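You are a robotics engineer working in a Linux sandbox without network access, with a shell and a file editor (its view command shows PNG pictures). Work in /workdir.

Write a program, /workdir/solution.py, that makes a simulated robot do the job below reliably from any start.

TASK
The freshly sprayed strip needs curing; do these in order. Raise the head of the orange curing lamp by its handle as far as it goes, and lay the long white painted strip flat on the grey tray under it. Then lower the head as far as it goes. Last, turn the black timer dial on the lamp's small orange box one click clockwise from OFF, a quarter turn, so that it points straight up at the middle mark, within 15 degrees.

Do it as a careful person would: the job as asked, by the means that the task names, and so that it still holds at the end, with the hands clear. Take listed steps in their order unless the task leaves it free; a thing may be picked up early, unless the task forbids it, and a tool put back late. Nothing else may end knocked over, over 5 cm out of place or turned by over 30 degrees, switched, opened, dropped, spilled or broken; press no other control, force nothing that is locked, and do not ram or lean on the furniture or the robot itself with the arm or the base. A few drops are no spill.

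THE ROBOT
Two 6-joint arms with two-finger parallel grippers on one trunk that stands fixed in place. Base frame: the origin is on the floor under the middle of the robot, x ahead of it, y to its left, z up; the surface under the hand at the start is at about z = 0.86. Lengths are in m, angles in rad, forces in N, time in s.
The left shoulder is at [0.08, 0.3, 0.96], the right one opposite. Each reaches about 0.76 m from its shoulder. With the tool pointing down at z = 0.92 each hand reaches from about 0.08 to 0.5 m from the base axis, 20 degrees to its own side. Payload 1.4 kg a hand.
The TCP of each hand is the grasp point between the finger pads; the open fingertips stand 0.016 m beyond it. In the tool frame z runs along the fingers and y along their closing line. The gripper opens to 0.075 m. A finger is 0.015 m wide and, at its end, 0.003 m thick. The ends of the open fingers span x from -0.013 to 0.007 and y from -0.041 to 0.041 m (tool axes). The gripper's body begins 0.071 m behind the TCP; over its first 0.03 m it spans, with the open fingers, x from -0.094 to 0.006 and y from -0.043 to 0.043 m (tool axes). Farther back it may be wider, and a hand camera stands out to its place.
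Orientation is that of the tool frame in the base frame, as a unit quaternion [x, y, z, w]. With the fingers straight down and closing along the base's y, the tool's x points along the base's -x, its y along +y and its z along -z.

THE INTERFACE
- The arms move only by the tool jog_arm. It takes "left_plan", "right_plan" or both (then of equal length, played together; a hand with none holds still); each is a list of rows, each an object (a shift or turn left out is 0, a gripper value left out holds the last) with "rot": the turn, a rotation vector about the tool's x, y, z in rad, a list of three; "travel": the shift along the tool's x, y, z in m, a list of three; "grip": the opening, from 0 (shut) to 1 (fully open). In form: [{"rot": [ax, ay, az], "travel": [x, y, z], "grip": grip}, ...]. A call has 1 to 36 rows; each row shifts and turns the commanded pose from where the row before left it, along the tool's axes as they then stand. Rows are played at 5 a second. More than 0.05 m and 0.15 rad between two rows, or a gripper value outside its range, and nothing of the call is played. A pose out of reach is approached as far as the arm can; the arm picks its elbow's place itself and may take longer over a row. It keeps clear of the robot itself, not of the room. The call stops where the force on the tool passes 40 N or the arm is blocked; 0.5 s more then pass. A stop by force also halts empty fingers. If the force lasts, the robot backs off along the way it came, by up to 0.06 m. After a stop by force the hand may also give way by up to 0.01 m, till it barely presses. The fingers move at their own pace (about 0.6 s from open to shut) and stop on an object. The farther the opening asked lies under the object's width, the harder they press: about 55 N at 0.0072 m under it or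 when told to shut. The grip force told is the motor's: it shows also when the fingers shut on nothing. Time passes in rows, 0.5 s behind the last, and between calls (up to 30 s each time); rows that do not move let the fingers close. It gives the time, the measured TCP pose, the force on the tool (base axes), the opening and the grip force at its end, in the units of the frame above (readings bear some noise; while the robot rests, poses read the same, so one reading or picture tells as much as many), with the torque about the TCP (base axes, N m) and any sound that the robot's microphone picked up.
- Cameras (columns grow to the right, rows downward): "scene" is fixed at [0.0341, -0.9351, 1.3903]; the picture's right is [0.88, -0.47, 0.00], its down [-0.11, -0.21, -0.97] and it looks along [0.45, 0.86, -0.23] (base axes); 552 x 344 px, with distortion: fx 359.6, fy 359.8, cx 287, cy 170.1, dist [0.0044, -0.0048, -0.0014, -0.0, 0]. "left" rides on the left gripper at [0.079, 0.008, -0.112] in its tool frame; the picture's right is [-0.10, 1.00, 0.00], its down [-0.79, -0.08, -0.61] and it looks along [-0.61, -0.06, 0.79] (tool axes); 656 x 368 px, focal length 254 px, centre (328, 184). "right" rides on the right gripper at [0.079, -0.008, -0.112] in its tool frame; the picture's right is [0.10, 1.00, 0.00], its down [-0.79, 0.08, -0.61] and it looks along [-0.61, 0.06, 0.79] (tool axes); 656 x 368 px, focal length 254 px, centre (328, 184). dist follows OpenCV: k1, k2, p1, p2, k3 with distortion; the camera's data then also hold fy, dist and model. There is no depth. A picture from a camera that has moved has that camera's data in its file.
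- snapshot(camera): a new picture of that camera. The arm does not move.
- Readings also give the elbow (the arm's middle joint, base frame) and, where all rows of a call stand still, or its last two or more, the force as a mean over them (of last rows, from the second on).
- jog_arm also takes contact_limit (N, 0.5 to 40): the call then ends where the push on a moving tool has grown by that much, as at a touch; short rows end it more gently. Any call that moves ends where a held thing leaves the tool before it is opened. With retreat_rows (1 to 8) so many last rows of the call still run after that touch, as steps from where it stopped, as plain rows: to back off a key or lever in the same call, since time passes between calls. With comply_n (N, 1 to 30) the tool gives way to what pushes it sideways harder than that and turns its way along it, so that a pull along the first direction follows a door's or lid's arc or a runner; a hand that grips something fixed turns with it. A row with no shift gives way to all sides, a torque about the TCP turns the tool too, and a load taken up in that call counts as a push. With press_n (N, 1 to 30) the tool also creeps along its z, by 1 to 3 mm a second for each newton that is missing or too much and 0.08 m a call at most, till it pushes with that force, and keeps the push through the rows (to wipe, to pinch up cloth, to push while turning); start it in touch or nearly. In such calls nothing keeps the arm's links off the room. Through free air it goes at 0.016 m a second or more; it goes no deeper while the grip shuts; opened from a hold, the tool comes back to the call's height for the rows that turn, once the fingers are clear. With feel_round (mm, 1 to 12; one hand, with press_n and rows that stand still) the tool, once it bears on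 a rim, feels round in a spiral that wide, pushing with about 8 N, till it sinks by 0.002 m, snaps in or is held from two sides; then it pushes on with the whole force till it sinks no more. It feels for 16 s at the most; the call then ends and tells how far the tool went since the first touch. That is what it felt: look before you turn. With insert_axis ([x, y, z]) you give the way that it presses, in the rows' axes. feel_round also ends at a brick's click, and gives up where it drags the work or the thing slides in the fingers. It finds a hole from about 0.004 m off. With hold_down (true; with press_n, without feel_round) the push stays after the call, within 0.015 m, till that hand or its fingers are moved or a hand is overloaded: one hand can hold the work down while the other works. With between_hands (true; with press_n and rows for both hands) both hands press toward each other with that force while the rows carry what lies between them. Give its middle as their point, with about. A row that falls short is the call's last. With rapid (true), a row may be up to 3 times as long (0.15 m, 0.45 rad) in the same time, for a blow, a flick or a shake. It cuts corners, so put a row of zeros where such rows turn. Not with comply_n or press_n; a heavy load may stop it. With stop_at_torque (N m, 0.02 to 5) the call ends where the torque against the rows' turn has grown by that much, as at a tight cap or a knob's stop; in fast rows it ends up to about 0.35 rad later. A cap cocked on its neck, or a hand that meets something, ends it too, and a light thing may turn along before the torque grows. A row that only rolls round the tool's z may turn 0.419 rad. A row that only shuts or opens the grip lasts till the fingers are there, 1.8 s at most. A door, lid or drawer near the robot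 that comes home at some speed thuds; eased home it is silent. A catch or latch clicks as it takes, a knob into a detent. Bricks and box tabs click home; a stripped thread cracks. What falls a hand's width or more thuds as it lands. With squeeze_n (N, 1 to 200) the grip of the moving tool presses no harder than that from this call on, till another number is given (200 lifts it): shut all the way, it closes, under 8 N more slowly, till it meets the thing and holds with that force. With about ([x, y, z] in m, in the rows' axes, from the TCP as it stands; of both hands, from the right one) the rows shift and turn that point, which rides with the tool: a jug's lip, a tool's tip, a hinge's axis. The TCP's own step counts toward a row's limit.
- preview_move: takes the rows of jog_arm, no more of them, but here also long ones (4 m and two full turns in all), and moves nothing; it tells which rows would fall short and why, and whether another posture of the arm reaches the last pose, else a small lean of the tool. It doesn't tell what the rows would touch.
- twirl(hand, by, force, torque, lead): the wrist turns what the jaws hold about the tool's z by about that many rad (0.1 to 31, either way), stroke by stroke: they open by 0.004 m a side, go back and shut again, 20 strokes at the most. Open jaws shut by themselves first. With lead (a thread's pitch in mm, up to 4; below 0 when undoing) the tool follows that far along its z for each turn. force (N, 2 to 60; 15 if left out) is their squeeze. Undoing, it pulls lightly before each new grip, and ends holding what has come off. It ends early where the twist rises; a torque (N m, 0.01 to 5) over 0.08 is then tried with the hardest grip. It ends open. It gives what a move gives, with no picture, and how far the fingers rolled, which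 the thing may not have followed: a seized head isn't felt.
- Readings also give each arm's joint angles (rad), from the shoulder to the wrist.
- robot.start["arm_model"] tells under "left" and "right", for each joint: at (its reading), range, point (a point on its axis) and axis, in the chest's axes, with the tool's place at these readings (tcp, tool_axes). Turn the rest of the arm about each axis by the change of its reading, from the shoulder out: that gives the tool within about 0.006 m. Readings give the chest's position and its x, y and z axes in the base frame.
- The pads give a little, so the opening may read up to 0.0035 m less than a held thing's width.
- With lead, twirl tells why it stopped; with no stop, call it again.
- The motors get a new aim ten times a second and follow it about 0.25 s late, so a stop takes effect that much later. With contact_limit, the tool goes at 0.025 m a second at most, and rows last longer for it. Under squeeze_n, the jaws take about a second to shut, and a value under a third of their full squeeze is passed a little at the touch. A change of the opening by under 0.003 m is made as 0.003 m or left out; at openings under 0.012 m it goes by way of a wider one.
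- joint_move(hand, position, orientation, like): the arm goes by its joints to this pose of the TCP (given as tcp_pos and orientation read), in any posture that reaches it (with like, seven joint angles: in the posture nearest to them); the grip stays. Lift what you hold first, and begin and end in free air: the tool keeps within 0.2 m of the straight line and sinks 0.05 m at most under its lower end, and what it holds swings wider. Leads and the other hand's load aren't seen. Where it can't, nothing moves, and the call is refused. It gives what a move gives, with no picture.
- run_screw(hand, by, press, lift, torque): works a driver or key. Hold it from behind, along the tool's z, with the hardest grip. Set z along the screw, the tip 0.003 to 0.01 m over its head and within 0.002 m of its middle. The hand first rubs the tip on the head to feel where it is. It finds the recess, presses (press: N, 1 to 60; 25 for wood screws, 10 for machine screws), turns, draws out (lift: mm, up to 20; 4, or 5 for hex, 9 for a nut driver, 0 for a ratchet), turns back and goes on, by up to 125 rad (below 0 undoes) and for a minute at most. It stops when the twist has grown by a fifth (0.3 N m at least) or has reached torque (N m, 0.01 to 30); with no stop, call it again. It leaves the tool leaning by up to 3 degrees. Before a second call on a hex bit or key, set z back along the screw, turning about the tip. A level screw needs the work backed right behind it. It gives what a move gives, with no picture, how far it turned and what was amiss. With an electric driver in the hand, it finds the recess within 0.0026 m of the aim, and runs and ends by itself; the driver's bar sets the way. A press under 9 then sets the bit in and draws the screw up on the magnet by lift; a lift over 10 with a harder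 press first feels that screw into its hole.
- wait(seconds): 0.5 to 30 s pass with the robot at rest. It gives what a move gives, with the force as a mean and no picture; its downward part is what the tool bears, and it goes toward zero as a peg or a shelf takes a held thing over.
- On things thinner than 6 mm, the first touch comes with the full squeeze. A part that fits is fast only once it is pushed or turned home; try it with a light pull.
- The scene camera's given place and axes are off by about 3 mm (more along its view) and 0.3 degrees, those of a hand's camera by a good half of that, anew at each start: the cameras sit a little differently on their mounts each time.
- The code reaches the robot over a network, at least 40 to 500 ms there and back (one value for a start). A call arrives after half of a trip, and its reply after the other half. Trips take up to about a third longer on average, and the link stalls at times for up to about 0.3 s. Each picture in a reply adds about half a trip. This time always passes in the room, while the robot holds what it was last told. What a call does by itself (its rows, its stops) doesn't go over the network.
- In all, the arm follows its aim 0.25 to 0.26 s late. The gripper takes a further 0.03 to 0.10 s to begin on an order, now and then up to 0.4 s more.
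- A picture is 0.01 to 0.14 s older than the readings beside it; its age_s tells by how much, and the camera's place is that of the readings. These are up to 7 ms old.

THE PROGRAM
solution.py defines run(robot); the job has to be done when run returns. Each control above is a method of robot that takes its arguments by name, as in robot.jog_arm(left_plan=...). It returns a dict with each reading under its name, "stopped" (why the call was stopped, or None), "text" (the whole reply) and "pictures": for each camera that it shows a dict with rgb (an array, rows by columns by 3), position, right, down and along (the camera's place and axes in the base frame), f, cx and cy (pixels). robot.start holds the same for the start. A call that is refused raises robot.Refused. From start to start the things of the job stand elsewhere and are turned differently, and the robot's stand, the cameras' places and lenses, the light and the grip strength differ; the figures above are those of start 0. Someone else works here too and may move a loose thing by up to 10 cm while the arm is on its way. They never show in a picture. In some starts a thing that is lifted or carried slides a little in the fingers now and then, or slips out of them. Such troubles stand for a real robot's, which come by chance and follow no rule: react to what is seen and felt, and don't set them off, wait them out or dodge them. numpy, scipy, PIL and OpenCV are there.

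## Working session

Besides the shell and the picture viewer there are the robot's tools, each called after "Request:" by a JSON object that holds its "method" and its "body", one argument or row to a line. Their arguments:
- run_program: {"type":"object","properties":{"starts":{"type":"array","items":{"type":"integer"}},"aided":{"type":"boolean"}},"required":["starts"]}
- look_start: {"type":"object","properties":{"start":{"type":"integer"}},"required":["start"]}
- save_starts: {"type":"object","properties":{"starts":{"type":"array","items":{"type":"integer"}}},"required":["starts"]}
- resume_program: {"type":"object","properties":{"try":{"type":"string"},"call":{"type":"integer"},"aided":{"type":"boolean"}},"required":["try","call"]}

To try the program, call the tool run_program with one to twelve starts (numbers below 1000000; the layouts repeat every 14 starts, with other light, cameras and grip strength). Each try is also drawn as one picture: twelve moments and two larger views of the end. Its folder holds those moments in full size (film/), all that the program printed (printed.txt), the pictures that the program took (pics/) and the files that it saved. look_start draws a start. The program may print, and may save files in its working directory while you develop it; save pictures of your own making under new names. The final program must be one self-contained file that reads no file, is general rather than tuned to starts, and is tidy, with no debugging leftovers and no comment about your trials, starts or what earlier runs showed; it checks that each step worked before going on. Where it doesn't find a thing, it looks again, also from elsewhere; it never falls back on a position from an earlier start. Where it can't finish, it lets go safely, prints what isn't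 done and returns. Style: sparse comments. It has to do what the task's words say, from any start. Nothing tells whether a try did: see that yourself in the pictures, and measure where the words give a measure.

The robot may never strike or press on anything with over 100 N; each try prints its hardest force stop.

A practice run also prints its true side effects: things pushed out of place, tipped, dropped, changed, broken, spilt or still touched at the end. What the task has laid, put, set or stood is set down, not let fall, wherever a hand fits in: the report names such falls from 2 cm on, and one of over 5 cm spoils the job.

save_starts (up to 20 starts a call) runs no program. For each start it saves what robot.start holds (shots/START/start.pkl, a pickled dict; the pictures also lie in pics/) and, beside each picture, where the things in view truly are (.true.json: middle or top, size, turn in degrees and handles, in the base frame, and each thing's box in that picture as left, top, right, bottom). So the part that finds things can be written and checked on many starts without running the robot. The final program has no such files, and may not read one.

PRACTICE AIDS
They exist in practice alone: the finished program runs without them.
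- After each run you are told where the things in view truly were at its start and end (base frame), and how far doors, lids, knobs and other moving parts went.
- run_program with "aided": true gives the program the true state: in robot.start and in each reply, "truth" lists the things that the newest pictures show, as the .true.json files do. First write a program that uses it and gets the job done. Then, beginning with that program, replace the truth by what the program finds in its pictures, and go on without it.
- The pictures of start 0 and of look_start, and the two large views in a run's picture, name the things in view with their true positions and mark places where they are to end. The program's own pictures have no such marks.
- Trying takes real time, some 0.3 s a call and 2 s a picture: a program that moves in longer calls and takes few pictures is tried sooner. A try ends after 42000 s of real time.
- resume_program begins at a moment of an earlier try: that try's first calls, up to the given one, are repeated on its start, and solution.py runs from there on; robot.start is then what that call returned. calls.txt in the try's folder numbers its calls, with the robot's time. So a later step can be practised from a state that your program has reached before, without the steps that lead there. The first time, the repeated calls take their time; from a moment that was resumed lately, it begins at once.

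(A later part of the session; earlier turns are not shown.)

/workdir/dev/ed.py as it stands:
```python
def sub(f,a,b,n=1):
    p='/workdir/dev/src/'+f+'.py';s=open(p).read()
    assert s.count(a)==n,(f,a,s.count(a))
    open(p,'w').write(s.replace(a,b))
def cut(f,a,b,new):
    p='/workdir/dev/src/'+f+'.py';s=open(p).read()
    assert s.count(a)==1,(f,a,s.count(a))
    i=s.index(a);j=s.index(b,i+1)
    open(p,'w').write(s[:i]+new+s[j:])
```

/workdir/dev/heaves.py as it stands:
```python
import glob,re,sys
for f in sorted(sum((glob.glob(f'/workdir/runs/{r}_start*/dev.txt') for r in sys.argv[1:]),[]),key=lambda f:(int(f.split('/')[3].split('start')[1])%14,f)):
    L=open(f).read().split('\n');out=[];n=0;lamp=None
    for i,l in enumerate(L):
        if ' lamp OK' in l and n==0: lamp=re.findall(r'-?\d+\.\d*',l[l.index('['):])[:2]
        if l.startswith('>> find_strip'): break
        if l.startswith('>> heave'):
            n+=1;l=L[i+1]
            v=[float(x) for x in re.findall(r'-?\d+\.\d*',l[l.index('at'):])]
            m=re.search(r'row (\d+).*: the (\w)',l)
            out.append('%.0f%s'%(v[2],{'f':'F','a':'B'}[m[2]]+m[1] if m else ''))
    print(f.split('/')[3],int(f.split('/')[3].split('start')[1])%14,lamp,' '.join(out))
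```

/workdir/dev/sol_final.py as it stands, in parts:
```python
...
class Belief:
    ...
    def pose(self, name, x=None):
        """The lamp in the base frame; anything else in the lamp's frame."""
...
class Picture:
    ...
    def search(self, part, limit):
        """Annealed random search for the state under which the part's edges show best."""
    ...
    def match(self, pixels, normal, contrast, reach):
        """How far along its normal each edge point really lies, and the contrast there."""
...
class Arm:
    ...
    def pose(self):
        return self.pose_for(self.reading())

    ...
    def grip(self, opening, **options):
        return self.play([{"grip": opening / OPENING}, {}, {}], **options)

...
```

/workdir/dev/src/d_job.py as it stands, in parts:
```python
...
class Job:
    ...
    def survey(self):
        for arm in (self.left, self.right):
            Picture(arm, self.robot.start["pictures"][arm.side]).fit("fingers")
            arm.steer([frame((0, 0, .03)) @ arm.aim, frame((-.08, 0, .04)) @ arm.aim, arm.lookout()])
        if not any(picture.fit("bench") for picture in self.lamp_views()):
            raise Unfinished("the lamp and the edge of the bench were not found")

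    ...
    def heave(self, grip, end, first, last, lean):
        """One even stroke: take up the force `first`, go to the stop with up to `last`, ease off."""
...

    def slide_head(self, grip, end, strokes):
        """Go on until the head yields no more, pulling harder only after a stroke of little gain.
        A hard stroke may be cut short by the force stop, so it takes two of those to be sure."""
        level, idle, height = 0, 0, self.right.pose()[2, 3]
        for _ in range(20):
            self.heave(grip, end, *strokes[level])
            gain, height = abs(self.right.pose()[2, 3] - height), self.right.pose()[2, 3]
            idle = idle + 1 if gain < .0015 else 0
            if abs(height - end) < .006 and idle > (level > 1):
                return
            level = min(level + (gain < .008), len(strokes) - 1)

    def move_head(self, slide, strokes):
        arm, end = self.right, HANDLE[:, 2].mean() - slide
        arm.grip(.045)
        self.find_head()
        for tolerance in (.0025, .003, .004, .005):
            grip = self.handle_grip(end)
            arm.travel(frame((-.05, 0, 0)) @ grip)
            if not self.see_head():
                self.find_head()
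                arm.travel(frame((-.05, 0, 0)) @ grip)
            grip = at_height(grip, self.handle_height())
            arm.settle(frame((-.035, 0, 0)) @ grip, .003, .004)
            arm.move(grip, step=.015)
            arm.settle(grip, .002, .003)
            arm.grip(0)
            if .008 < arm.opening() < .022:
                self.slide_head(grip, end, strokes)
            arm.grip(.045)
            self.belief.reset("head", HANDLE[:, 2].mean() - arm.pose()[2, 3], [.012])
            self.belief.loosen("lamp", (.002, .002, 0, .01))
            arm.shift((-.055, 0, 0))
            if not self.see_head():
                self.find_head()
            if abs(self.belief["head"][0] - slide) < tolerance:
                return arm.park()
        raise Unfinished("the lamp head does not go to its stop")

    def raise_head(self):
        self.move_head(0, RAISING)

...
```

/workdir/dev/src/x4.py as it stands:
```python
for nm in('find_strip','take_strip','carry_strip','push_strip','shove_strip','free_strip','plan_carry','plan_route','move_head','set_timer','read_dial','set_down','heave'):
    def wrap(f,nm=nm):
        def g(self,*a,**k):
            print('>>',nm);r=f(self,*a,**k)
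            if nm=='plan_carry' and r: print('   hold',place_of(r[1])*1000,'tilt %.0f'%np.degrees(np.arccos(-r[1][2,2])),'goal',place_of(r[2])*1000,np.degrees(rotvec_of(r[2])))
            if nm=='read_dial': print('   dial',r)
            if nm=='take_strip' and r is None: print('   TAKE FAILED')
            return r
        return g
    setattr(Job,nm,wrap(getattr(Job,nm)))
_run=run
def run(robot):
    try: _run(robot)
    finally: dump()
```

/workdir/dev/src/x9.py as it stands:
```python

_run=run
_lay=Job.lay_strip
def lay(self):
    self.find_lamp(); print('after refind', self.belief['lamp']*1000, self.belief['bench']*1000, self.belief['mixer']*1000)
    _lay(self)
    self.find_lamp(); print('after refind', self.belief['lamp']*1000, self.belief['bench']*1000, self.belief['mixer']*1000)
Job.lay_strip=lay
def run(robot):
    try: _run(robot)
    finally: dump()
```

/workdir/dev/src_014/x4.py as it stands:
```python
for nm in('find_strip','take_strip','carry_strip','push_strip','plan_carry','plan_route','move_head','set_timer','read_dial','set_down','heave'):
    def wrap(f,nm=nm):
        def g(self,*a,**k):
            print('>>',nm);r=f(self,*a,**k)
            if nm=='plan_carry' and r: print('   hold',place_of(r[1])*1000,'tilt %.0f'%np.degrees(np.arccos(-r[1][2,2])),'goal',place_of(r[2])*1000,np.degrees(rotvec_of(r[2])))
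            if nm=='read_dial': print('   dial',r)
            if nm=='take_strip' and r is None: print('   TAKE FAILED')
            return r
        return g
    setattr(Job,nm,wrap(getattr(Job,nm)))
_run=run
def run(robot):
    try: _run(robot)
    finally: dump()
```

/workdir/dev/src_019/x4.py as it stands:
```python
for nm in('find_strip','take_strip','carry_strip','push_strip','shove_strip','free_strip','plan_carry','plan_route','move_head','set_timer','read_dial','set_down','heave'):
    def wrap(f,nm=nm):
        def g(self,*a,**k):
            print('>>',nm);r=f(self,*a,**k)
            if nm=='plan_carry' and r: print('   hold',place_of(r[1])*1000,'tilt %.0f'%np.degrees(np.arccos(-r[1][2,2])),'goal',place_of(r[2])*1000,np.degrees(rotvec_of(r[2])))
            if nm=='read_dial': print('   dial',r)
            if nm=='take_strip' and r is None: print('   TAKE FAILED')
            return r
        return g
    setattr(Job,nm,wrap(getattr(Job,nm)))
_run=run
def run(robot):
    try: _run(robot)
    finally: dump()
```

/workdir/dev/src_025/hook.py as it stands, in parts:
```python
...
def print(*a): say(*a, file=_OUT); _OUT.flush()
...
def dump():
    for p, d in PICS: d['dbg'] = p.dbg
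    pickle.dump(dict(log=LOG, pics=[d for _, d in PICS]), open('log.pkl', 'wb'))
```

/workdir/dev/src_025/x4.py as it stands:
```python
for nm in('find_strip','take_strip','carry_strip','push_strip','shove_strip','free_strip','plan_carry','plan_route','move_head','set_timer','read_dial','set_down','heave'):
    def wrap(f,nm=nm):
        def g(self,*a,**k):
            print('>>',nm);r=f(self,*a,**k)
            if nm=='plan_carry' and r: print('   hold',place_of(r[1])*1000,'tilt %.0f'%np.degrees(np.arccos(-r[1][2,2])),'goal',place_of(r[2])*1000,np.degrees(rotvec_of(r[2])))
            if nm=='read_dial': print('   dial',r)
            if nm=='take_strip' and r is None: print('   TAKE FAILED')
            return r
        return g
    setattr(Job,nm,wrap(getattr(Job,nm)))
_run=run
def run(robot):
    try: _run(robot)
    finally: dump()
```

```bash
cd /workdir/dev && python3 - <<'E'
import re
for s in (72,58,26):
    print('--',s)
    L=open(f'/workdir/runs/028_start{s}/dev.txt').read().split('\n');o=[]
    for i,l in enumerate(L):
        if l.startswith('>> find_strip') and o and any(x.startswith('H') for x in o): break
        if l.startswith('>> heave'):
            l=L[i+1];v=[float(x) for x in re.findall(r'-?\d+\.\d*',l[l.index('at'):])]
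            m=re.search(r'row (\d+).*: the (\w)',l)
            o.append('H(%.0f,%.0f,%.0f%s)'%(*v[:3],{'f':'F','a':'B'}[m[2]]+m[1] if m else ''))
        m=re.match(r'\s+pic (\d+) (head|lamp) (\w+).*?(\[.*)',l)
        if m: o.append('%s:%s %s %s'%(m[1],m[2],m[3],re.sub(r'\s+',' ',m[4])))
    print(' | '.join(o))
E
```

```text
-- 72
2:lamp FAIL [ 613.6 -672.6 860.1] [44.8] | 2:lamp OK [ 696. -186.1 860.4] [-2.2] | 3:lamp OK [ 689.4 -162.3 863.3] [1.] | 3:head OK [55.1] [] | 4:lamp OK [ 686.8 -163.5 860.3] [1.1] | 4:head OK [54.8] [] | 5:lamp OK [ 686.8 -163.8 860.4] [0.9] | 5:head OK [-0.7] [] | 6:lamp FAIL [ 610.6 -673.9 860.1] [44.6] | 7:lamp OK [ 686.5 -164. 860.5] [0.8] | 8:lamp OK [ 688.9 -167.9 860. ] [0.2] | 9:lamp OK [ 689.6 -169.2 859.5] [0.1] | 10:lamp OK [ 689.8 -169.4 859.7] [0.] | 11:lamp OK [ 689.8 -169.4 859.7] [0.1] | 12:lamp OK [ 689.7 -169.7 859.6] [0.] | 13:lamp OK [ 689.8 -169.9 859.6] [0.] | 14:lamp OK [ 689.8 -170.1 859.6] [-0.] | 15:lamp OK [ 689.7 -170.1 859.6] [-0.] | 16:lamp OK [ 689.8 -170. 860.2] [-0.] | 17:lamp OK [ 689.9 -169.8 860.2] [0.] | 18:lamp OK [ 690. -169.7 860.1] [0.] | 19:lamp OK [ 690. -169.7 860.1] [0.] | 20:lamp OK [ 690. -169.7 860.2] [0.] | 21:lamp OK [ 690. -169.6 860.2] [0.] | 22:lamp OK [ 690.1 -169.6 860.2] [0.] | 23:lamp OK [ 690.1 -169.7 860.2] [0.] | 24:lamp OK [ 690.7 -169.4 860.2] [0.1] | 25:lamp OK [ 690.7 -169.5 860.2] [0.1] | 26:lamp FAIL [ 612.2 -674.2 860.1] [44.4] | 26:lamp OK [ 691.5 -172.3 859.5] [-0.] | 27:lamp OK [ 691.7 -171.1 860.2] [0.] | 27:head OK [-0.5] [] | 28:lamp OK [ 691.7 -171.2 859.8] [0.] | 28:head OK [-0.5] [] | 29:lamp OK [ 690.2 -169.9 859.2] [0.2] | 29:head OK [100.] [] | 30:lamp OK [ 690.3 -169.8 859.2] [0.2] | 31:lamp OK [ 690.6 -170.3 859.5] [0.] | 32:lamp OK [ 690.6 -169.9 859.6] [0.]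 | 33:lamp OK [ 690.6 -169.9 859.6] [0.]
-- 58
2:lamp OK [ 696. -187.2 860.7] [-2.4] | 3:lamp OK [ 689.8 -164.7 861.5] [0.8] | 3:head OK [55.2] [] | 4:lamp OK [ 689.8 -166.4 860.3] [0.6] | 4:head OK [54.9] [] | 5:lamp OK [ 686.2 -167.6 859.1] [-0.3] | 5:head OK [3.3] [] | 6:lamp OK [ 685.6 -167. 858.8] [-0.3] | 6:head OK [3.2] [] | 7:lamp OK [ 686.3 -169.3 858.5] [-0.3] | 7:head OK [5.] [] | 8:lamp OK [ 686.7 -170.6 858.4] [-0.3] | 8:head OK [5.1] [] | 9:lamp OK [ 686.2 -171.4 858.4] [-0.1] | 9:head OK [0.7] [] | 10:lamp FAIL [ 611.9 -679.9 860. ] [44.1] | 11:lamp OK [ 685.5 -173.5 859.7] [-0.6] | 12:lamp OK [ 686.2 -174.3 860.1] [-0.7] | 13:lamp OK [ 687. -175.3 859.3] [-0.9] | 14:lamp OK [ 687. -175.5 859.2] [-0.9] | 15:lamp OK [ 686.9 -175.7 859.3] [-0.9] | 16:lamp OK [ 687.2 -175.3 859.1] [-0.8] | 17:lamp OK [ 687.2 -174.6 860. ] [-0.8] | 18:lamp OK [ 687.1 -174.5 860.4] [-0.8] | 19:lamp OK [ 687.3 -174.5 860.3] [-0.8] | 20:lamp OK [ 687.2 -174.6 860.3] [-0.8] | 21:lamp OK [ 688.3 -174.1 860.2] [-0.7] | 22:lamp OK [ 688.3 -174.1 860.2] [-0.7] | 23:lamp OK [ 689. -176. 859.3] [-0.7] | 24:lamp OK [ 688.9 -174.7 859.9] [-0.7] | 24:head OK [0.8] [] | 25:lamp OK [ 688.8 -175. 859.4] [-0.7] | 25:head OK [0.8] [] | 26:lamp OK [ 688.2 -174. 858.5] [-0.5] | 26:head OK [99.8] [] | 27:lamp OK [ 687.7 -174. 858.7] [-0.6] | 28:lamp OK [ 688.4 -175.1 859.1] [-0.8] | 29:lamp OK [ 688.4 -174.7 859.1] [-0.8] | 30:lamp OK [ 688.4 -174.7 859.2] [-0.8]
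-- 26
2:lamp OK [ 693.4 -214.9 861.1] [0.7] | 3:lamp OK [ 691. -216.9 860.5] [0.3] | 3:head OK [55.] [] | 4:lamp OK [ 693.4 -214.9 861.6] [0.5] | 4:head OK [55.] [] | 5:lamp OK [ 695.4 -216.7 861.4] [0.7] | 5:head OK [3.3] [] | 6:lamp OK [ 695.2 -218. 861. ] [0.8] | 6:head OK [3.5] [] | 7:lamp OK [ 696. -217.9 861. ] [1.2] | 7:head OK [2.3] [] | 8:lamp OK [ 695.1 -221.3 860.7] [1.1] | 9:lamp OK [ 695.6 -224.4 860.8] [0.8] | 10:lamp OK [ 696. -223.1 860.1] [1.] | 11:lamp OK [ 695.9 -222.9 860.1] [1.] | 12:lamp OK [ 695.8 -222.8 860.1] [1.] | 13:lamp OK [ 695.9 -222.6 860.2] [1.] | 14:lamp OK [ 695.9 -222.5 860.2] [1.] | 15:lamp OK [ 695.9 -222.4 860.3] [1.] | 16:lamp OK [ 694.7 -222.3 860.6] [1.] | 17:lamp OK [ 694.5 -222.3 860.6] [1.] | 18:lamp OK [ 694.4 -222.4 860.5] [1.] | 19:lamp OK [ 694.2 -222.6 860.6] [0.9] | 20:lamp OK [ 694.7 -222.4 860.5] [1.] | 21:lamp OK [ 694.6 -222.3 860.5] [1.] | 22:lamp OK [ 694.6 -222.4 860.5] [1.] | 23:lamp OK [ 694.5 -224.7 859.8] [0.7] | 24:lamp OK [ 694.6 -223.4 860. ] [0.8] | 24:head OK [2.3] [] | 25:lamp OK [ 694.7 -223.7 859.8] [0.8] | 25:head OK [2.4] [] | 26:lamp OK [ 694.1 -222.4 859.3] [1.] | 26:head OK [99.9] [] | 27:lamp OK [ 694. -222.2 859.5] [1.] | 28:lamp OK [ 694.1 -222.4 859.6] [1.] | 29:lamp OK [ 694.2 -222.7 859.5] [1.] | 30:lamp OK [ 694.2 -222.4 859.4] [1.] | 31:lamp OK [ 694.3 -222.5 859.4] [0.9]
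```

```bash
cd /workdir/dev && for s in 58 26; do echo "-- $s"; sed -n '/pic 4 head/,/after refind/p' /workdir/runs/028_start$s/dev.txt | sed '/after refind/q' | python3 -c "
import sys,re
for l in sys.stdin:
    l=re.sub(r'\s+',' ',l).strip()
    l=re.sub(r'stopped in row (\d+) \(right hand\): the (\w).*',r'STOP \2\1',l)
    l=re.sub(r'\] \[[^]]*\] F','] F',l)
    if ' lamp ' not in l: print(l)
" | tail -n +14 | head -58; done
```

```text
-- 58
r t45.7 n24 at [-115.4 -13.6 380.2] lag [ 1.8 1.5 -35.4] F [-4.5 -5.2 -6.3] w13.8 STOP a10
r t46.9 n2 at [-114.9 -15.2 380.9] lag [ 2. -0.3 -20. ] F [-4.5 -3. -6.9] w13.6
r t49.5 n22 at [-115.4 -14. 388.4] lag [ 1.8 1.1 -27.2] F [ 1.9 -0.9 0.3] w13.8 STOP a10
r t50.6 n2 at [-115.2 -14.5 388.8] lag [ 1.9 0.5 -20.2] F [ -7.5 -5.8 -10.2] w13.6
r t53.3 n22 at [-115.3 -13.7 395.1] lag [ 1.5 0.8 -20.2] F [-4.9 -5.9 -6.6] w13.8 STOP a10
r t54.4 n2 at [-114.9 -14. 395.6] lag [ 1.8 0.6 -19.8] F [ -9.3 -6.1 -10.5] w13.6
r t56.9 n21 at [-114.5 -14.6 394.5] lag [ 2.3 -0. -20.7] F [-8.2 -8.2 -9.1] w13.8 STOP a9
r t58.0 n2 at [-114.1 -14.5 394.7] lag [ 2.6 0. -20.1] F [-11.8 -8.9 -14. ] w13.6
r t60.6 n21 at [-114.4 -13.3 391.9] lag [ 2.3 1.3 -23.3] F [-12.3 -9.3 -11.9] w13.8 STOP a10
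r t61.7 n2 at [-114.1 -13.8 392.7] lag [ 2.5 0.7 -19.5] F [ -6.4 -3.9 -10.2] w13.6
r t64.2 n21 at [-111. -17.6 390.2] lag [ 5.8 -2.9 -24.7] F [-12.7 -9.4 -12.5] w13.8 STOP a9
r t65.3 n2 at [-111. -17.4 390.8] lag [ 5.7 -2.9 -19.6] F [-6.2 -6.7 -9.7] w13.6
r t67.8 n22 at [-110.3 -17.9 392.9] lag [ 6.5 -3.3 -22. ] F [-12.3 -8. -11. ] w13.8 STOP a9
r t68.9 n2 at [-110.3 -17.5 393.4] lag [ 6.4 -3. -19.6] F [ -8.8 -7.7 -11.3] w13.6
r t71.4 n21 at [-109.9 -16.6 392.6] lag [ 6.9 -2. -22.3] F [-12.1 -8.6 -12.5] w13.6 STOP a9
r t72.5 n2 at [-109.8 -16.5 393. ] lag [ 6.9 -2. -19.9] F [ -9.2 -7.8 -11.4] w13.4
r t75.0 n21 at [-106.7 -15.6 394.9] lag [ 10.1 -1. -20. ] F [-8.9 -7.6 -9.7] w12.5 STOP a9
r t76.1 n2 at [-106.8 -15.6 395.6] lag [ 9.9 -1. -19.6] F [ -5.3 -7.2 -10.8] w12.5
r t78.4 n21 at [-106.1 -15.8 396.5] lag [ 10.7 -1.2 -18.6] F [-4.6 -7. -8.5] w12.3 STOP a8
r t79.6 n2 at [-106.3 -15.6 396.9] lag [ 10.5 -1. -19.7] F [-0.7 -4.1 -6.3] w12.2
r t82.0 n21 at [-106.4 -15.6 396. ] lag [ 10.4 -1. -19.1] F [-7.8 -6.3 -8. ] w12.2 STOP a9
r t83.1 n2 at [-106.7 -15.4 396.4] lag [ 10. -0.9 -19.7] F [ -6.5 -7.8 -11.5] w12.2
r t84.7 n3 at [-111.9 -10.8 411.2] lag [ 4.9 3.6 -5. ] F [-5.1 -4.3 -6.9] w45.4
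r t86.0 n3 at [-172.1 -14.9 430.6] lag [-0.1 -0.6 14.1] F [2.2 1.8 1.8] w45.1
pic 5 head OK q1.00 n22 s3 [3.3] []
r t90.3 n4 at [-166.5 -20.5 394.2] lag [-1.5 -2.2 2.4] F [-2.4 -3.4 -1.3] w45.1
pic 6 head OK q0.97 n32 s0 [3.2] []
r t92.1 n2 at [-151.4 -16.4 390.7] lag [-2.8 -0.3 1.4] F [-3.5 -2.6 -2. ] w45.1
r t93.7 n4 at [-120. -20.3 394.4] lag [-4.9 -1.9 2.7] F [-5.3 -2.8 -2.3] w45.1
r t94.8 n2 at [-114.1 -17.4 390.9] lag [-4. -1. 1.8] F [-8.1 -4.4 -2.6] w45.1
r t96.4 n3 at [-113.8 -17.2 391.9] lag [-3.7 -0.8 2.7] F [1.1 2.5 1.6] w13.6
r t99.6 n20 at [-114.8 -16.3 392.6] lag [ 3.4 2.6 -22.8] F [-1.7 -0.1 -3.5] w13.6 STOP f13
r t100.8 n2 at [-114.5 -16.7 393.6] lag [ 3.6 2.1 -19.4] F [ 4.5 1.8 -1.3] w13.6
r t104.0 n20 at [-115. -15.6 395. ] lag [ 3.2 3.3 -20.4] F [-3.6 -4.3 -5.2] w13.6 STOP f13
r t105.3 n2 at [-114.5 -17.3 395.6] lag [ 3.7 1.5 -19.8] F [ 2.2 0.6 -2.9] w13.6
r t108.2 n20 at [-114.9 -15.8 397.2] lag [ 2.7 2.5 -18. ] F [-2.8 -3.4 -3.6] w13.8 STOP f11
r t109.3 n2 at [-115. -16.1 397.8] lag [ 2.7 2.1 -19.5] F [-2. -2.9 -6.5] w13.6
r t111.9 n19 at [-115.7 -14.8 396. ] lag [ 1.4 2.8 -18.9] F [-6.8 -7.4 -9.9] w13.8 STOP a10
r t113.1 n2 at [-114.8 -16.4 396.6] lag [ 2.3 1.1 -19.4] F [-7.3 -5. -9. ] w13.6
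r t115.6 n21 at [-115. -16. 391.6] lag [ 1.5 0.9 -23.2] F [-10.9 -9.7 -11. ] w13.8 STOP a10
r t116.8 n2 at [-114.7 -16.1 392.2] lag [ 1.7 0.7 -19.2] F [-0.1 0.4 -5.8] w13.6
r t119.3 n21 at [-112.9 -18.4 393. ] lag [ 3.6 -1.5 -21.6] F [ -9. -6.4 -11.5] w13.8 STOP a9
r t120.4 n2 at [-112.7 -18.1 393.4] lag [ 3.8 -1.3 -19.3] F [ -7.2 -6. -10.8] w13.6
r t123.0 n21 at [-109. -19.6 393.1] lag [ 7.5 -2.8 -21.1] F [-14.8 -9.4 -14.7] w13.8 STOP a10
r t124.2 n2 at [-109.2 -19.2 393.9] lag [ 7.3 -2.4 -18.7] F [-11.1 -10.3 -13.7] w13.6
r t125.7 n3 at [-101.6 -4.3 411.9] lag [15. 12. -0.5] F [-4. -5.9 -8.9] w45.1
r t127.0 n3 at [-160.3 -1.4 438.6] lag [11.6 15. 26.5] F [-1.4 -1.2 -2.2] w44.6
pic 7 head OK q1.00 n22 s3 [5.] []
r t131.5 n6 at [-167.3 -16.7 390.6] lag [-2.2 0.3 0.7] F [-5.3 -3. -2.3] w44.6
pic 8 head OK q1.00 n28 s0 [5.1] []
r t133.3 n2 at [-151.4 -18. 391.4] lag [-3.6 -0.5 1.4] F [-4.6 -3.2 -1.9] w44.6
r t134.8 n4 at [-120. -18.4 392.2] lag [-5. -1.3 2.4] F [-5.4 -2.5 -1.8] w44.6
r t136.0 n2 at [-113.4 -15.9 388.4] lag [-3.3 -0.2 0.8] F [-5.1 -2.7 -2.5] w44.6
r t137.5 n3 at [-113.6 -15.9 389.7] lag [-3.5 -0.2 2.1] F [-4.9 -2.5 -0.4] w13.6
r t141.1 n21 at [-114.6 -15.1 391.7] lag [ 3.6 2.6 -23.7] F [-4.3 -1.9 -2.2] w13.6 STOP f15
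r t142.4 n2 at [-114.6 -15.2 392.9] lag [ 3.6 2.3 -19.3] F [7.5 5.9 0. ] w13.6
r t145.5 n20 at [-114.3 -14.6 396.2] lag [ 3.9 3.1 -19.2] F [ 0.9 -2.4 -1. ] w13.6 STOP f12
r t146.6 n2 at [-114.3 -16.1 397.4] lag [ 4. 1.5 -19.3] F [ 7.2 4.7 -1.8] w13.6
-- 26
r t44.9 n29 at [-115.9 30. 354.4] lag [ 1.4 1.4 -60.2] F [-6.2 -6.5 -4.9] w14.2 STOP a9
r t46.0 n2 at [-115.2 29.2 354.9] lag [ 0.7 -0.2 -19.8] F [-8.9 -4.3 -7.8] w14.2
r t48.5 n28 at [-116. 29.9 360.9] lag [ 1.3 1.3 -53.7] F [-2.5 -3.9 -2.9] w14.2 STOP a9
r t49.6 n2 at [-115.3 28.9 361.3] lag [ 0.8 -0.4 -19.7] F [-8.6 -4.3 -7.5] w14.2
r t52.2 n26 at [-115.9 30.3 378.6] lag [ 1.2 1.5 -35.9] F [-2.4 -2.8 -2.8] w14.4 STOP a10
r t53.3 n2 at [-115.7 30. 379. ] lag [ 0.8 1. -19.6] F [-8.1 -5.1 -6.5] w14.2
r t55.9 n24 at [-116.5 30.3 394.8] lag [ 0.4 1.4 -19.8] F [-5.9 -7.1 -6.5] w14.4 STOP a10
r t57.1 n2 at [-115.6 29.5 395.2] lag [ 1.2 0.7 -19.3] F [-10.3 -6.4 -8. ] w14.2
r t59.7 n21 at [-116.4 30.1 394.7] lag [ 0.6 1.3 -19.9] F [-5.5 -5.5 -6.9] w14.2 STOP a10
r t60.8 n2 at [-115.5 29.6 395.3] lag [ 1.3 0.8 -19.1] F [-9.1 -6.1 -9.2] w14.2
r t63.3 n21 at [-115.7 28.5 393.4] lag [ 1.3 -0.2 -21.2] F [-7.1 -7.8 -9.1] w14.2 STOP a9
r t64.4 n2 at [-114.9 28.4 393.4] lag [ 2. -0.3 -19.6] F [-10.3 -5.6 -10.5] w14.2
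r t67.0 n21 at [-114. 26.8 393.9] lag [ 3. -1.9 -20.6] F [-8.9 -8.7 -9.1] w14.2 STOP a10
r t68.3 n3 at [-113.8 27. 394.3] lag [ 3.1 -1.7 -19.2] F [-5.3 -5.4 -6.6] w13.9
r t70.8 n21 at [-113.6 25.5 392.4] lag [ 3.5 -3.2 -22.1] F [-9.4 -8.5 -8.9] w14.2 STOP f9
r t72.1 n3 at [-113.3 25.8 392.9] lag [ 3.6 -2.9 -19.1] F [-10.7 -8.1 -10.3] w13.9
r t73.7 n3 at [-112.6 28.3 406.9] lag [ 4.1 -0.6 -5.2] F [-3. -3.5 -5.1] w45.4
r t75.0 n3 at [-169.1 34.8 426.5] lag [ 2.5 5.4 13.6] F [4.7 1.8 2.4] w45.1
pic 5 head OK q1.00 n24 s2 [3.3] []
r t79.0 n4 at [-167.4 27.7 396.7] lag [-2.4 0.1 5. ] F [-3.2 -1.9 -1.2] w45.1
pic 6 head OK q1.00 n28 s1 [3.5] []
r t80.8 n2 at [-150.1 27.9 388.9] lag [-2.5 0.5 2.3] F [-5.1 -3.3 -1.1] w45.1
r t82.4 n4 at [-120.9 27.1 393.2] lag [-5.9 -0.5 1.6] F [-2.8 -1.1 -1.5] w45.1
r t83.5 n2 at [-114.5 27.2 390.5] lag [-5.4 -0.8 0.6] F [-4.6 -2.9 -2.9] w45.1
r t85.1 n3 at [-114. 27.2 390.9] lag [-4.9 -0.7 1. ] F [-3.7 -0.5 0.5] w14.2
r t88.6 n21 at [-114.8 29.7 391.8] lag [ 4. 3. -23.9] F [-2.5 -2.8 -3.8] w13.9 STOP f14
r t89.9 n3 at [-114.7 28.8 392.7] lag [ 4. 1.9 -19.9] F [ 3.5 0.8 -0.8] w14.2
r t93.1 n20 at [-115.2 29.1 392.8] lag [ 3.6 2.3 -22.9] F [-6. -5.1 -7.1] w14.2 STOP f13
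r t94.5 n3 at [-114.9 29.4 393.3] lag [ 3.8 2.5 -20.2] F [-3.8 -3. -5.3] w14.2
r t96.0 n3 at [-114.6 30.4 405.5] lag [ 3.8 3.3 -8.1] F [-1.7 -1.5 -3.5] w45.1
r t97.3 n3 at [-170.9 28.7 418.4] lag [2.6 1.4 4. ] F [4.2 1.3 3.2] w45.1
pic 7 head OK q0.84 n31 s1 [2.3] []
r t103.3 n16 at [-405.4 -24. 215.9] lag [-0.8 0.7 -0.4] F [1.5 1.1 2.5] w45.1
r t104.8 n4 at [-405.4 -24. 215.8] lag [-0.8 0.7 -0.5] F [0.9 1.3 1.5] w45.1
r t105.9 n2 at [-405.4 -24. 215.8] lag [-0.8 0.7 -0.5] F [0.1 1.4 1.7] w45.1
after refind [ 695.1 -221.3 860.7 19. ] [-238.7] [-158.3 575.2]
```

```bash
cd /workdir/dev && cat > rise.py <<'E'
import glob,re,sys
for r in sys.argv[1:]:
  for f in sorted(glob.glob(f'/workdir/runs/{r}_start*/dev.txt')):
    L=open(f).read().split('\n');out=[];head=None;z0=None;seq=[]
    for i,l in enumerate(L):
        m=re.match(r'\s+pic \d+ head OK.*\[\s*(-?[\d.]+)\]',l)
        if m:
            if seq: out.append('%s =>%s'%(' '.join(seq),m[1]));seq=[];z0=None
            head=float(m[1])
        if l.startswith('>> heave'):
            z=lambda l:float(re.findall(r'-?\d+\.\d*',l[l.index('at'):])[2])
            if z0 is None:
                z0=z(L[i-1]);down=bool(out) and head<20 and any('find_strip' in x for x in L[:i]);goal=z0+head-(100 if down else 0)
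                seq.append('[%s z0%+.1f]'%('dn' if down else 'up',z0-(395-head)))
            m=re.search(r'row (\d+).*: the (\w)',L[i+1])
            seq.append('%.1f%s'%(z(L[i+2])-goal,{'f':'F','a':'B'}[m[2]] if m else ''))
    print(f.split('/')[3][9:],' | '.join(re.sub(r'(\] )(-\d\d\.\d\w? )+',r'\1.. ',o) for o in out))
E
python3 rise.py 025 026 027
```

```text
26 [up z0-0.4] .. -8.1B 1.8B 1.5F =>0.1
27 [up z0-4.6] 1.2 0.2F =>0.2 | [dn z0-3.1] -0.0 0.2 =>99.6
28 [up z0-0.6] 2.2 2.3 =>-0.2 | [dn z0-0.5] -0.8 -1.0 =>98.6
29 [up z0-1.4] 2.2 2.2 =>-0.7 | [dn z0-1.6] -0.6 -0.8 =>99.6
30 [up z0-1.2] 0.8F 1.5F =>1. | [dn z0-0.9] -0.6 -0.5 =>98.7
31 [up z0-0.2] .. 2.3 2.2F =>-0.8 | [dn z0-1.3] -0.5 -0.7 =>100.3
32 [up z0+0.5] 2.1F 2.2 =>-0.9 | [dn z0-0.3] -0.6 -0.5 =>99.8
33 [up z0+0.1] .. -5.9B 0.9B 1.0F =>0.1 | [dn z0-0.3] -1.6 -1.3 =>100.5
34 [up z0-0.1] 1.6 2.0F =>-0.6 | [dn z0-0.8] -0.6 -0.5 =>99.7
35 [up z0+0.1] 0.8F 0.8 =>0.1 | [dn z0-0.3] -1.6 -1.7 =>100.5
38 [up z0-1.8] 0.9F 1.3 =>-0.5 | [dn z0-1.9] 0.1 0.3 =>100.1
39 [up z0-0.5] 2.6 2.4 =>-0. | [dn z0-0.5] -1.0 -1.0 =>100.
40 [up z0-1.7] 2.0F 2.7F =>-0.6 | [dn z0-1.6] -1.5 -1.4 =>99.
41 [up z0-1.3] -3.2 1.9 2.0F =>-1.2 | [dn z0-1.5] -0.5 -0.3 =>99.7
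42 [up z0-0.1] 1.1 2.2 =>-0.5 | [dn z0-0.6] -0.3 -0.5 =>99.9
43 [up z0-1.2] -3.0 0.1 1.9 2.5F =>-0.9 | [dn z0-2.3] 0.5 0.5 =>99.5
44 [up z0-0.3] 2.7F 3.1 =>-1.5 | [dn z0-0.9] -0.4 0.0 =>98.4
45 [up z0-1.5] 2.4 2.4 =>-0.6 | [dn z0-2.3] -0.1 -0.1 =>100.
46 [up z0+0.0] -0.9F 1.7F 1.5F =>-0.4 | [dn z0-1.2] 0.0 0.0 =>99.4
47 [up z0-0.9] 1.4F 1.7 =>-0.1 | [dn z0-1.3] -1.0 -1.0 =>100.4
48 [up z0-0.2] 1.5F 1.8F =>0. | [dn z0-0.5] -1.0 -0.9 =>100.2
49 [up z0-0.1] .. -5.3B 0.4F 0.4F =>-0.3 | [dn z0-1.0] -1.8 -1.9 =>99.7
50 [up z0-1.6] 1.4F 1.4F =>0. | [dn z0-2.0] -0.4 -0.4 =>99.2
51 [up z0+0.0] -1.3 0.5 2.3 2.7F =>-1.4 | [dn z0-1.2] -0.2 0.0 =>99.4
58 [up z0-0.1] .. -5.7B 0.3B -1.1B =>4.3 | [up z0+0.2] -2.4F 0.7F 2.1F =>-0.6 | [dn z0-0.9] -0.9 -1.0 =>100.2
61 [up z0-0.8] .. -4.4B 0.4F -0.7F =>1.9 | [dn z0-1.5] -1.2 -1.3 =>100.4
63 [up z0-2.4] 3.2F 3.6F =>0.1 | [dn z0+0.1] -1.8 -1.7 =>100.
67 [up z0-0.8] 1.1 2.9 2.9F =>-0. | [dn z0-1.2] -0.5 -0.4 =>100.3
68 [up z0-0.6] -1.1 1.6F 1.9F =>-0. | [dn z0-1.2] -0.3 -0.3 =>99.7
72 [up z0-0.9] .. -0.9B -0.3F =>1.6 | [dn z0-1.1] -0.4 -0.6 =>100.
75 [up z0-1.6] 2.5F 2.5F =>0.2 | [dn z0-1.2] -1.0 -1.2 =>100.6
77 [up z0+0.0] 0.4F 0.5F =>0.4 | [dn z0-1.1] -1.4 -1.4 =>100.1
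81 [up z0-0.1] .. 2.4B 1.5B =>0.7 | [dn z0-0.4] -1.4 -1.4 =>100.2
82 [up z0-1.0] 1.8F 2.2F =>-0.2 | [dn z0-1.5] -0.6 -0.5 =>100.
```

```bash
cd /workdir/dev && python3 - <<'E'
from ed import *
cut('d_job','    def slide_head(self','    def move_head(self','''    def slide_head(self, grip, way, strokes):
        """Stroke by stroke until the head yields no more. Pull harder only after a stroke of little
        gain, and not hardest at the stop, where that would rock the lamp."""
        height, level, stalls = self.right.pose()[2, 3], 0, 0
        end, sign, hardest = height + way, np.sign(strokes[0][0]), len(strokes) - 1
        for _ in range(20):
            self.heave(grip, end, *strokes[level])
            gain, height = sign * (self.right.pose()[2, 3] - height), self.right.pose()[2, 3]
            arrived = sign * (end - height) < .0015
            stalls += gain < .001 and level == hardest
            if (arrived and gain < .001) or stalls == 3:
                return
            level = min(level + (gain < .008), 2 if arrived else hardest)

''')
sub('d_job','self.slide_head(grip, end, strokes)','self.slide_head(grip, end - grip[2, 3], strokes)')
E
python3 - <<'E'
s=open('/workdir/dev/src/x4.py').read()
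s=s[:s.index('_run=run')]+'''def run(robot):
    try:
        j=Job(robot);j.survey();j.raise_head()
    finally: dump()
'''
open('/workdir/dev/src/x9.py','w').write(s)
E
python3 build.py x9
```

```text
(no output)
```

Request:
{"method": "run_program", "body": {
  "starts": [72,58,26,49,61,16],
  "aided": true
}}

```text
start 72: the program ran to its end; ended at 69 s after 39 calls; force stops 4, the hardest at 40 N; side effects: none; picture: runs/029_start72/film.png
truly, at the start (base frame, m): curing lamp head middle [0.729, -0.17, 1.206], slid to 0.055 (shut 0.0, open 0.1); sprayed toe strip middle [0.6, 0.257, 0.869], turned -10.0 degrees; curing timer middle [0.559, 0.087, 0.92], turned to -0.0 degrees (shut 0.0, open 180.0); bare filler strip middle [0.61, -0.51, 0.869], turned -180.0 degrees; brush drawer middle [0.623, 0.15, 0.674], slid to 0.0 (shut 0.0, open 0.32); standoff drawer middle [0.623, -0.45, 0.674], slid to 0.0 (shut 0.0, open 0.32); curing lamp middle [0.73, -0.114, 1.127], turned -90.0 degrees; paint mixer middle [0.69, 0.57, 0.995], turned -90.0 degrees; mix time dial middle [0.542, 0.67, 0.988], turned to 60.0 degrees (shut 0.0, open 120.0)
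truly, at the end (base frame, m): curing lamp head middle [0.729, -0.17, 1.261], slid to 0.0 (shut 0.0, open 0.1); sprayed toe strip middle [0.6, 0.257, 0.869], turned -10.0 degrees; curing tray top [0.69, -0.17, 0.875], turned -90.0 degrees; curing timer middle [0.559, 0.087, 0.92], turned to 0.0 degrees (shut 0.0, open 180.0); mixer stop button middle [0.531, 0.48, 0.967], slid to -0.0 (shut 0.0, open 0.004)
truly, parts that move: curing lamp head slides from 0 (shut) to 100 (open) mm: 55 at the start, 0 to 55.6 on the way, 0 at the end; curing timer turns from 0 (shut) to 180 (open) degrees: -0 at the start, -0 to -0 on the way, 0 at the end; brush drawer slides from 0 (shut) to 320 (open) mm: 0 at the start, 0 to 0 on the way, 0 at the end; standoff drawer slides from 0 (shut) to 320 (open) mm: 0 at the start, 0 to 0 on the way, 0 at the end; mix time dial turns from 0 (shut) to 120 (open) degrees: 60 at the start, 60 to 60 on the way, 60 at the end; mixer stop button slides from 0 (shut) to 4 (open) mm: -0 at the start, -0 to -0 on the way, -0 at the end

start 58: the program ran to its end; ended at 61 s after 32 calls; force stops 3, the hardest at 40 N; side effects: none; picture: runs/029_start58/film.png
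truly, at the start (base frame, m): curing lamp head middle [0.729, -0.17, 1.206], slid to 0.055 (shut 0.0, open 0.1); sprayed toe strip middle [0.6, 0.257, 0.869], turned -10.0 degrees; curing tray top [0.69, -0.17, 0.875], turned -90.0 degrees; curing timer middle [0.559, 0.087, 0.92], turned to -0.0 degrees (shut 0.0, open 180.0); bare filler strip middle [0.61, -0.51, 0.869], turned -180.0 degrees; brush drawer middle [0.623, 0.15, 0.674], slid to 0.0 (shut 0.0, open 0.32); standoff drawer middle [0.623, -0.45, 0.674], slid to 0.0 (shut 0.0, open 0.32); spray button middle [0.485, -0.663, 0.93], slid to -0.0 (shut 0.0, open 0.004); booth fan switch middle [0.479, -0.663, 1.025], turned to 0.0 degrees (shut 0.0, open 90.0); curing lamp middle [0.73, -0.114, 1.127], turned -90.0 degrees; paint mixer middle [0.69, 0.57, 0.995], turned -90.0 degrees
truly, at the end (base frame, m): curing lamp head middle [0.729, -0.17, 1.261], slid to 0.0 (shut 0.0, open 0.1); sprayed toe strip middle [0.6, 0.257, 0.869], turned -10.0 degrees; curing tray top [0.69, -0.17, 0.875], turned -90.0 degrees; curing timer middle [0.559, 0.087, 0.92], turned to 0.0 degrees (shut 0.0, open 180.0)
truly, parts that move: curing lamp head slides from 0 (shut) to 100 (open) mm: 55 at the start, 0 to 55.3 on the way, 0 at the end; curing timer turns from 0 (shut) to 180 (open) degrees: -0 at the start, -0 to -0 on the way, 0 at the end; brush drawer slides from 0 (shut) to 320 (open) mm: 0 at the start, 0 to 0 on the way, 0 at the end; standoff drawer slides from 0 (shut) to 320 (open) mm: 0 at the start, 0 to 0 on the way, 0 at the end; spray button slides from 0 (shut) to 4 (open) mm: -0 at the start, -0 to -0 on the way, -0 at the end; booth fan switch turns from 0 (shut) to 90 (open) degrees: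 0 at the start, 0 to 0 on the way, 0 at the end

start 26: the program ran to its end; ended at 69 s after 36 calls; force stops 2, the hardest at 40 N; side effects: none; picture: runs/029_start26/film.png
truly, at the start (base frame, m): curing lamp head middle [0.729, -0.22, 1.206], slid to 0.055 (shut 0.0, open 0.1); sprayed toe strip middle [0.63, 0.154, 0.869], turned -174.0 degrees; curing tray top [0.69, -0.22, 0.875], turned -90.0 degrees; curing timer middle [0.559, 0.037, 0.92], turned to -0.0 degrees (shut 0.0, open 180.0); mixer stop button middle [0.531, 0.43, 0.967], slid to -0.0 (shut 0.0, open 0.004); mixer start button middle [0.531, 0.5, 0.967], slid to -0.0 (shut 0.0, open 0.004); bare filler strip middle [0.61, -0.56, 0.869], turned -180.0 degrees; brush drawer middle [0.623, 0.1, 0.674], slid to 0.0 (shut 0.0, open 0.32); mix time dial middle [0.542, 0.62, 0.988], turned to 60.0 degrees (shut 0.0, open 120.0); standoff drawer middle [0.623, -0.5, 0.674], slid to 0.0 (shut 0.0, open 0.32); curing lamp middle [0.73, -0.164, 1.127], turned -90.0 degrees; paint mixer middle [0.69, 0.52, 0.995], turned -90.0 degrees; spray button middle [0.485, -0.713, 0.93], slid to -0.0 (shut 0.0, open 0.004); booth fan switch middle [0.479, -0.713, 1.025], turned to 0.0 degrees (shut 0.0, open 90.0)
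truly, at the end (base frame, m): curing lamp head middle [0.729, -0.22, 1.26], slid to 0.001 (shut 0.0, open 0.1); sprayed toe strip middle [0.63, 0.154, 0.869], turned -174.0 degrees; curing tray top [0.69, -0.22, 0.875], turned -90.0 degrees; curing timer middle [0.559, 0.037, 0.92], turned to 0.0 degrees (shut 0.0, open 180.0); mixer stop button middle [0.531, 0.43, 0.967], slid to -0.0 (shut 0.0, open 0.004); mixer start button middle [0.531, 0.5, 0.967], slid to -0.0 (shut 0.0, open 0.004)
truly, parts that move: curing lamp head slides from 0 (shut) to 100 (open) mm: 55 at the start, 0.9 to 55.8 on the way, 1 at the end; curing timer turns from 0 (shut) to 180 (open) degrees: -0 at the start, -0 to -0 on the way, 0 at the end; mixer stop button slides from 0 (shut) to 4 (open) mm: -0 at the start, -0 to -0 on the way, -0 at the end; mixer start button slides from 0 (shut) to 4 (open) mm: -0 at the start, -0 to -0 on the way, -0 at the end; brush drawer slides from 0 (shut) to 320 (open) mm: 0 at the start, 0 to 0 on the way, 0 at the end; mix time dial turns from 0 (shut) to 120 (open) degrees: 60 at the start, 60 to 60 on the way, 60 at the end; standoff drawer slides from 0 (shut) to 320 (open) mm: 0 at the start, 0 to 0 on the way, 0 at the end; spray button slides from 0 (shut) to 4 (open) mm: -0 at the start, -0 to -0 on the way, -0 at the end

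start 49: the program ran to its end; ended at 62 s after 36 calls; force stops 3, the hardest at 40 N; side effects: none; picture: runs/029_start49/film.png
truly, at the start (base frame, m): curing lamp head middle [0.729, -0.17, 1.206], slid to 0.055 (shut 0.0, open 0.1); sprayed toe strip middle [0.643, 0.301, 0.869], turned 174.0 degrees; curing tray top [0.69, -0.17, 0.875], turned -90.0 degrees; curing timer middle [0.559, 0.087, 0.92], turned to -0.0 degrees (shut 0.0, open 180.0); bare filler strip middle [0.61, -0.51, 0.869], turned -180.0 degrees; brush drawer middle [0.623, 0.15, 0.674], slid to 0.0 (shut 0.0, open 0.32); standoff drawer middle [0.623, -0.45, 0.674], slid to 0.0 (shut 0.0, open 0.32); spray button middle [0.485, -0.663, 0.93], slid to -0.0 (shut 0.0, open 0.004); booth fan switch middle [0.479, -0.663, 1.025], turned to 0.0 degrees (shut 0.0, open 90.0); curing lamp middle [0.73, -0.114, 1.127], turned -90.0 degrees; paint mixer middle [0.69, 0.57, 0.995], turned -90.0 degrees
truly, at the end (base frame, m): curing lamp head middle [0.729, -0.17, 1.261], slid to 0.0 (shut 0.0, open 0.1); sprayed toe strip middle [0.643, 0.301, 0.869], turned 174.0 degrees; curing tray top [0.69, -0.17, 0.875], turned -90.0 degrees; curing timer middle [0.559, 0.087, 0.92], turned to 0.0 degrees (shut 0.0, open 180.0)
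truly, parts that move: curing lamp head slides from 0 (shut) to 100 (open) mm: 55 at the start, 0 to 55.1 on the way, 0 at the end; curing timer turns from 0 (shut) to 180 (open) degrees: -0 at the start, -0 to -0 on the way, 0 at the end; brush drawer slides from 0 (shut) to 320 (open) mm: 0 at the start, 0 to 0 on the way, 0 at the end; standoff drawer slides from 0 (shut) to 320 (open) mm: 0 at the start, 0 to 0 on the way, 0 at the end; spray button slides from 0 (shut) to 4 (open) mm: -0 at the start, -0 to -0 on the way, -0 at the end; booth fan switch turns from 0 (shut) to 90 (open) degrees: 0 at the start, 0 to 0 on the way, 0 at the end

start 61: the program ran to its end; ended at 64 s after 32 calls; force stops 6, the hardest at 40 N; side effects: none; picture: runs/029_start61/film.png
truly, at the start (base frame, m): curing lamp head middle [0.729, -0.17, 1.206], slid to 0.055 (shut 0.0, open 0.1); sprayed toe strip middle [0.552, 0.29, 0.869], turned 15.0 degrees; curing tray top [0.69, -0.17, 0.875], turned -90.0 degrees; curing timer middle [0.559, 0.087, 0.92], turned to -0.0 degrees (shut 0.0, open 180.0); bare filler strip middle [0.61, -0.51, 0.869], turned -180.0 degrees; standoff drawer middle [0.623, -0.45, 0.674], slid to 0.0 (shut 0.0, open 0.32); brush drawer middle [0.623, 0.15, 0.674], slid to 0.0 (shut 0.0, open 0.32); spray button middle [0.485, -0.663, 0.93], slid to -0.0 (shut 0.0, open 0.004); booth fan switch middle [0.479, -0.663, 1.025], turned to 0.0 degrees (shut 0.0, open 90.0); curing lamp middle [0.73, -0.114, 1.127], turned -90.0 degrees; paint mixer middle [0.69, 0.57, 0.995], turned -90.0 degrees
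truly, at the end (base frame, m): curing lamp head middle [0.729, -0.17, 1.261], slid to 0.0 (shut 0.0, open 0.1); sprayed toe strip middle [0.552, 0.29, 0.869], turned 15.0 degrees; curing tray top [0.69, -0.17, 0.875], turned -90.0 degrees; curing timer middle [0.559, 0.087, 0.92], turned to 0.0 degrees (shut 0.0, open 180.0)
truly, parts that move: curing lamp head slides from 0 (shut) to 100 (open) mm: 55 at the start, 0 to 55.2 on the way, 0 at the end; curing timer turns from 0 (shut) to 180 (open) degrees: -0 at the start, -0 to -0 on the way, 0 at the end; standoff drawer slides from 0 (shut) to 320 (open) mm: 0 at the start, 0 to 0 on the way, 0 at the end; brush drawer slides from 0 (shut) to 320 (open) mm: 0 at the start, 0 to 0 on the way, 0 at the end; spray button slides from 0 (shut) to 4 (open) mm: -0 at the start, -0 to -0 on the way, -0 at the end; booth fan switch turns from 0 (shut) to 90 (open) degrees: 0 at the start, 0 to 0 on the way, 0 at the end

start 16: the program ran to its end; ended at 100 s after 62 calls; force stops 10, the hardest at 40 N; side effects: none; picture: runs/029_start16/film.png
truly, at the start (base frame, m): curing lamp head middle [0.729, -0.17, 1.206], slid to 0.055 (shut 0.0, open 0.1); sprayed toe strip middle [0.6, 0.257, 0.869], turned -10.0 degrees; curing timer middle [0.559, 0.087, 0.92], turned to -0.0 degrees (shut 0.0, open 180.0); mixer stop button middle [0.531, 0.48, 0.967], slid to -0.0 (shut 0.0, open 0.004); mixer start button middle [0.531, 0.55, 0.967], slid to -0.0 (shut 0.0, open 0.004); bare filler strip middle [0.61, -0.51, 0.869], turned -180.0 degrees; brush drawer middle [0.623, 0.15, 0.674], slid to 0.0 (shut 0.0, open 0.32); standoff drawer middle [0.623, -0.45, 0.674], slid to 0.0 (shut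 0.0, open 0.32); spray button middle [0.485, -0.663, 0.93], slid to -0.0 (shut 0.0, open 0.004); booth fan switch middle [0.479, -0.663, 1.025], turned to 0.0 degrees (shut 0.0, open 90.0); curing lamp middle [0.73, -0.114, 1.127], turned -90.0 degrees; paint mixer middle [0.69, 0.57, 0.995], turned -90.0 degrees; mix time dial middle [0.542, 0.67, 0.988], turned to 60.0 degrees (shut 0.0, open 120.0)
truly, at the end (base frame, m): curing lamp head middle [0.729, -0.17, 1.261], slid to 0.0 (shut 0.0, open 0.1); sprayed toe strip middle [0.6, 0.257, 0.869], turned -10.0 degrees; curing tray top [0.69, -0.17, 0.875], turned -90.0 degrees; curing timer middle [0.559, 0.087, 0.92], turned to 0.0 degrees (shut 0.0, open 180.0); mixer stop button middle [0.531, 0.48, 0.967], slid to -0.0 (shut 0.0, open 0.004); mixer start button middle [0.531, 0.55, 0.967], slid to -0.0 (shut 0.0, open 0.004)
truly, parts that move: curing lamp head slides from 0 (shut) to 100 (open) mm: 55 at the start, 0 to 55.1 on the way, 0 at the end; curing timer turns from 0 (shut) to 180 (open) degrees: -0 at the start, -0 to -0 on the way, 0 at the end; mixer stop button slides from 0 (shut) to 4 (open) mm: -0 at the start, -0 to -0 on the way, -0 at the end; mixer start button slides from 0 (shut) to 4 (open) mm: -0 at the start, -0 to -0 on the way, -0 at the end; brush drawer slides from 0 (shut) to 320 (open) mm: 0 at the start, 0 to 0 on the way, 0 at the end; standoff drawer slides from 0 (shut) to 320 (open) mm: 0 at the start, 0 to 0 on the way, 0 at the end; spray button slides from 0 (shut) to 4 (open) mm: -0 at the start, -0 to -0 on the way, -0 at the end; booth fan switch turns from 0 (shut) to 90 (open) degrees: 0 at the start, 0 to 0 on the way, 0 at the end
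```

```bash
cd /workdir/dev && python3 rise.py 029; python3 heaves.py 029
```

```text
16 [up z0-0.7] .. -2.9B -2.9F -2.7F =>4. | [up z0-0.9] -2.6F 2.1F 2.4F =>-0.4
26 [up z0-2.1] .. 1.3B 1.3B =>0.9
49 [up z0-0.5] .. 0.5B 0.5F =>-0.3
58 [up z0+0.1] .. 1.7B 2.4F =>-0.1
61 [up z0-0.6] .. 0.5F 1.0B =>-0.
72 [up z0-1.1] .. -4.1B -0.7B 1.6B 2.3F =>0.
029_start16 2 ['687.4', '-164.'] 341F13 342F12 345B11 347B10 355B9 356F7 359B9 362F8 372B9 378B9 378F7 391B10 391F6 391F5 391F13 396F13 396F12
029_start58 2 ['689.6', '-166.4'] 347F15 354F13 362B12 378B10 384B10 396B9 397F11
029_start72 2 ['689.9', '-165.3'] 342F14 354F15 356F12 362B12 367B10 381B9 389B9 393B9 395B10 396F11
029_start61 5 ['692.1', '-166.9'] 340F13 355F14 359F12 370F11 384F12 395F13 395B11
029_start49 7 ['691.2', '-168.8'] 340F13 344B13 345B10 352B9 372B9 382B9 384F6 394B9 394F10
029_start26 12 ['693.6', '-215.3'] 338F13 345F13 346B11 348B10 359B9 365B9 375B9 394B10 394B12
```

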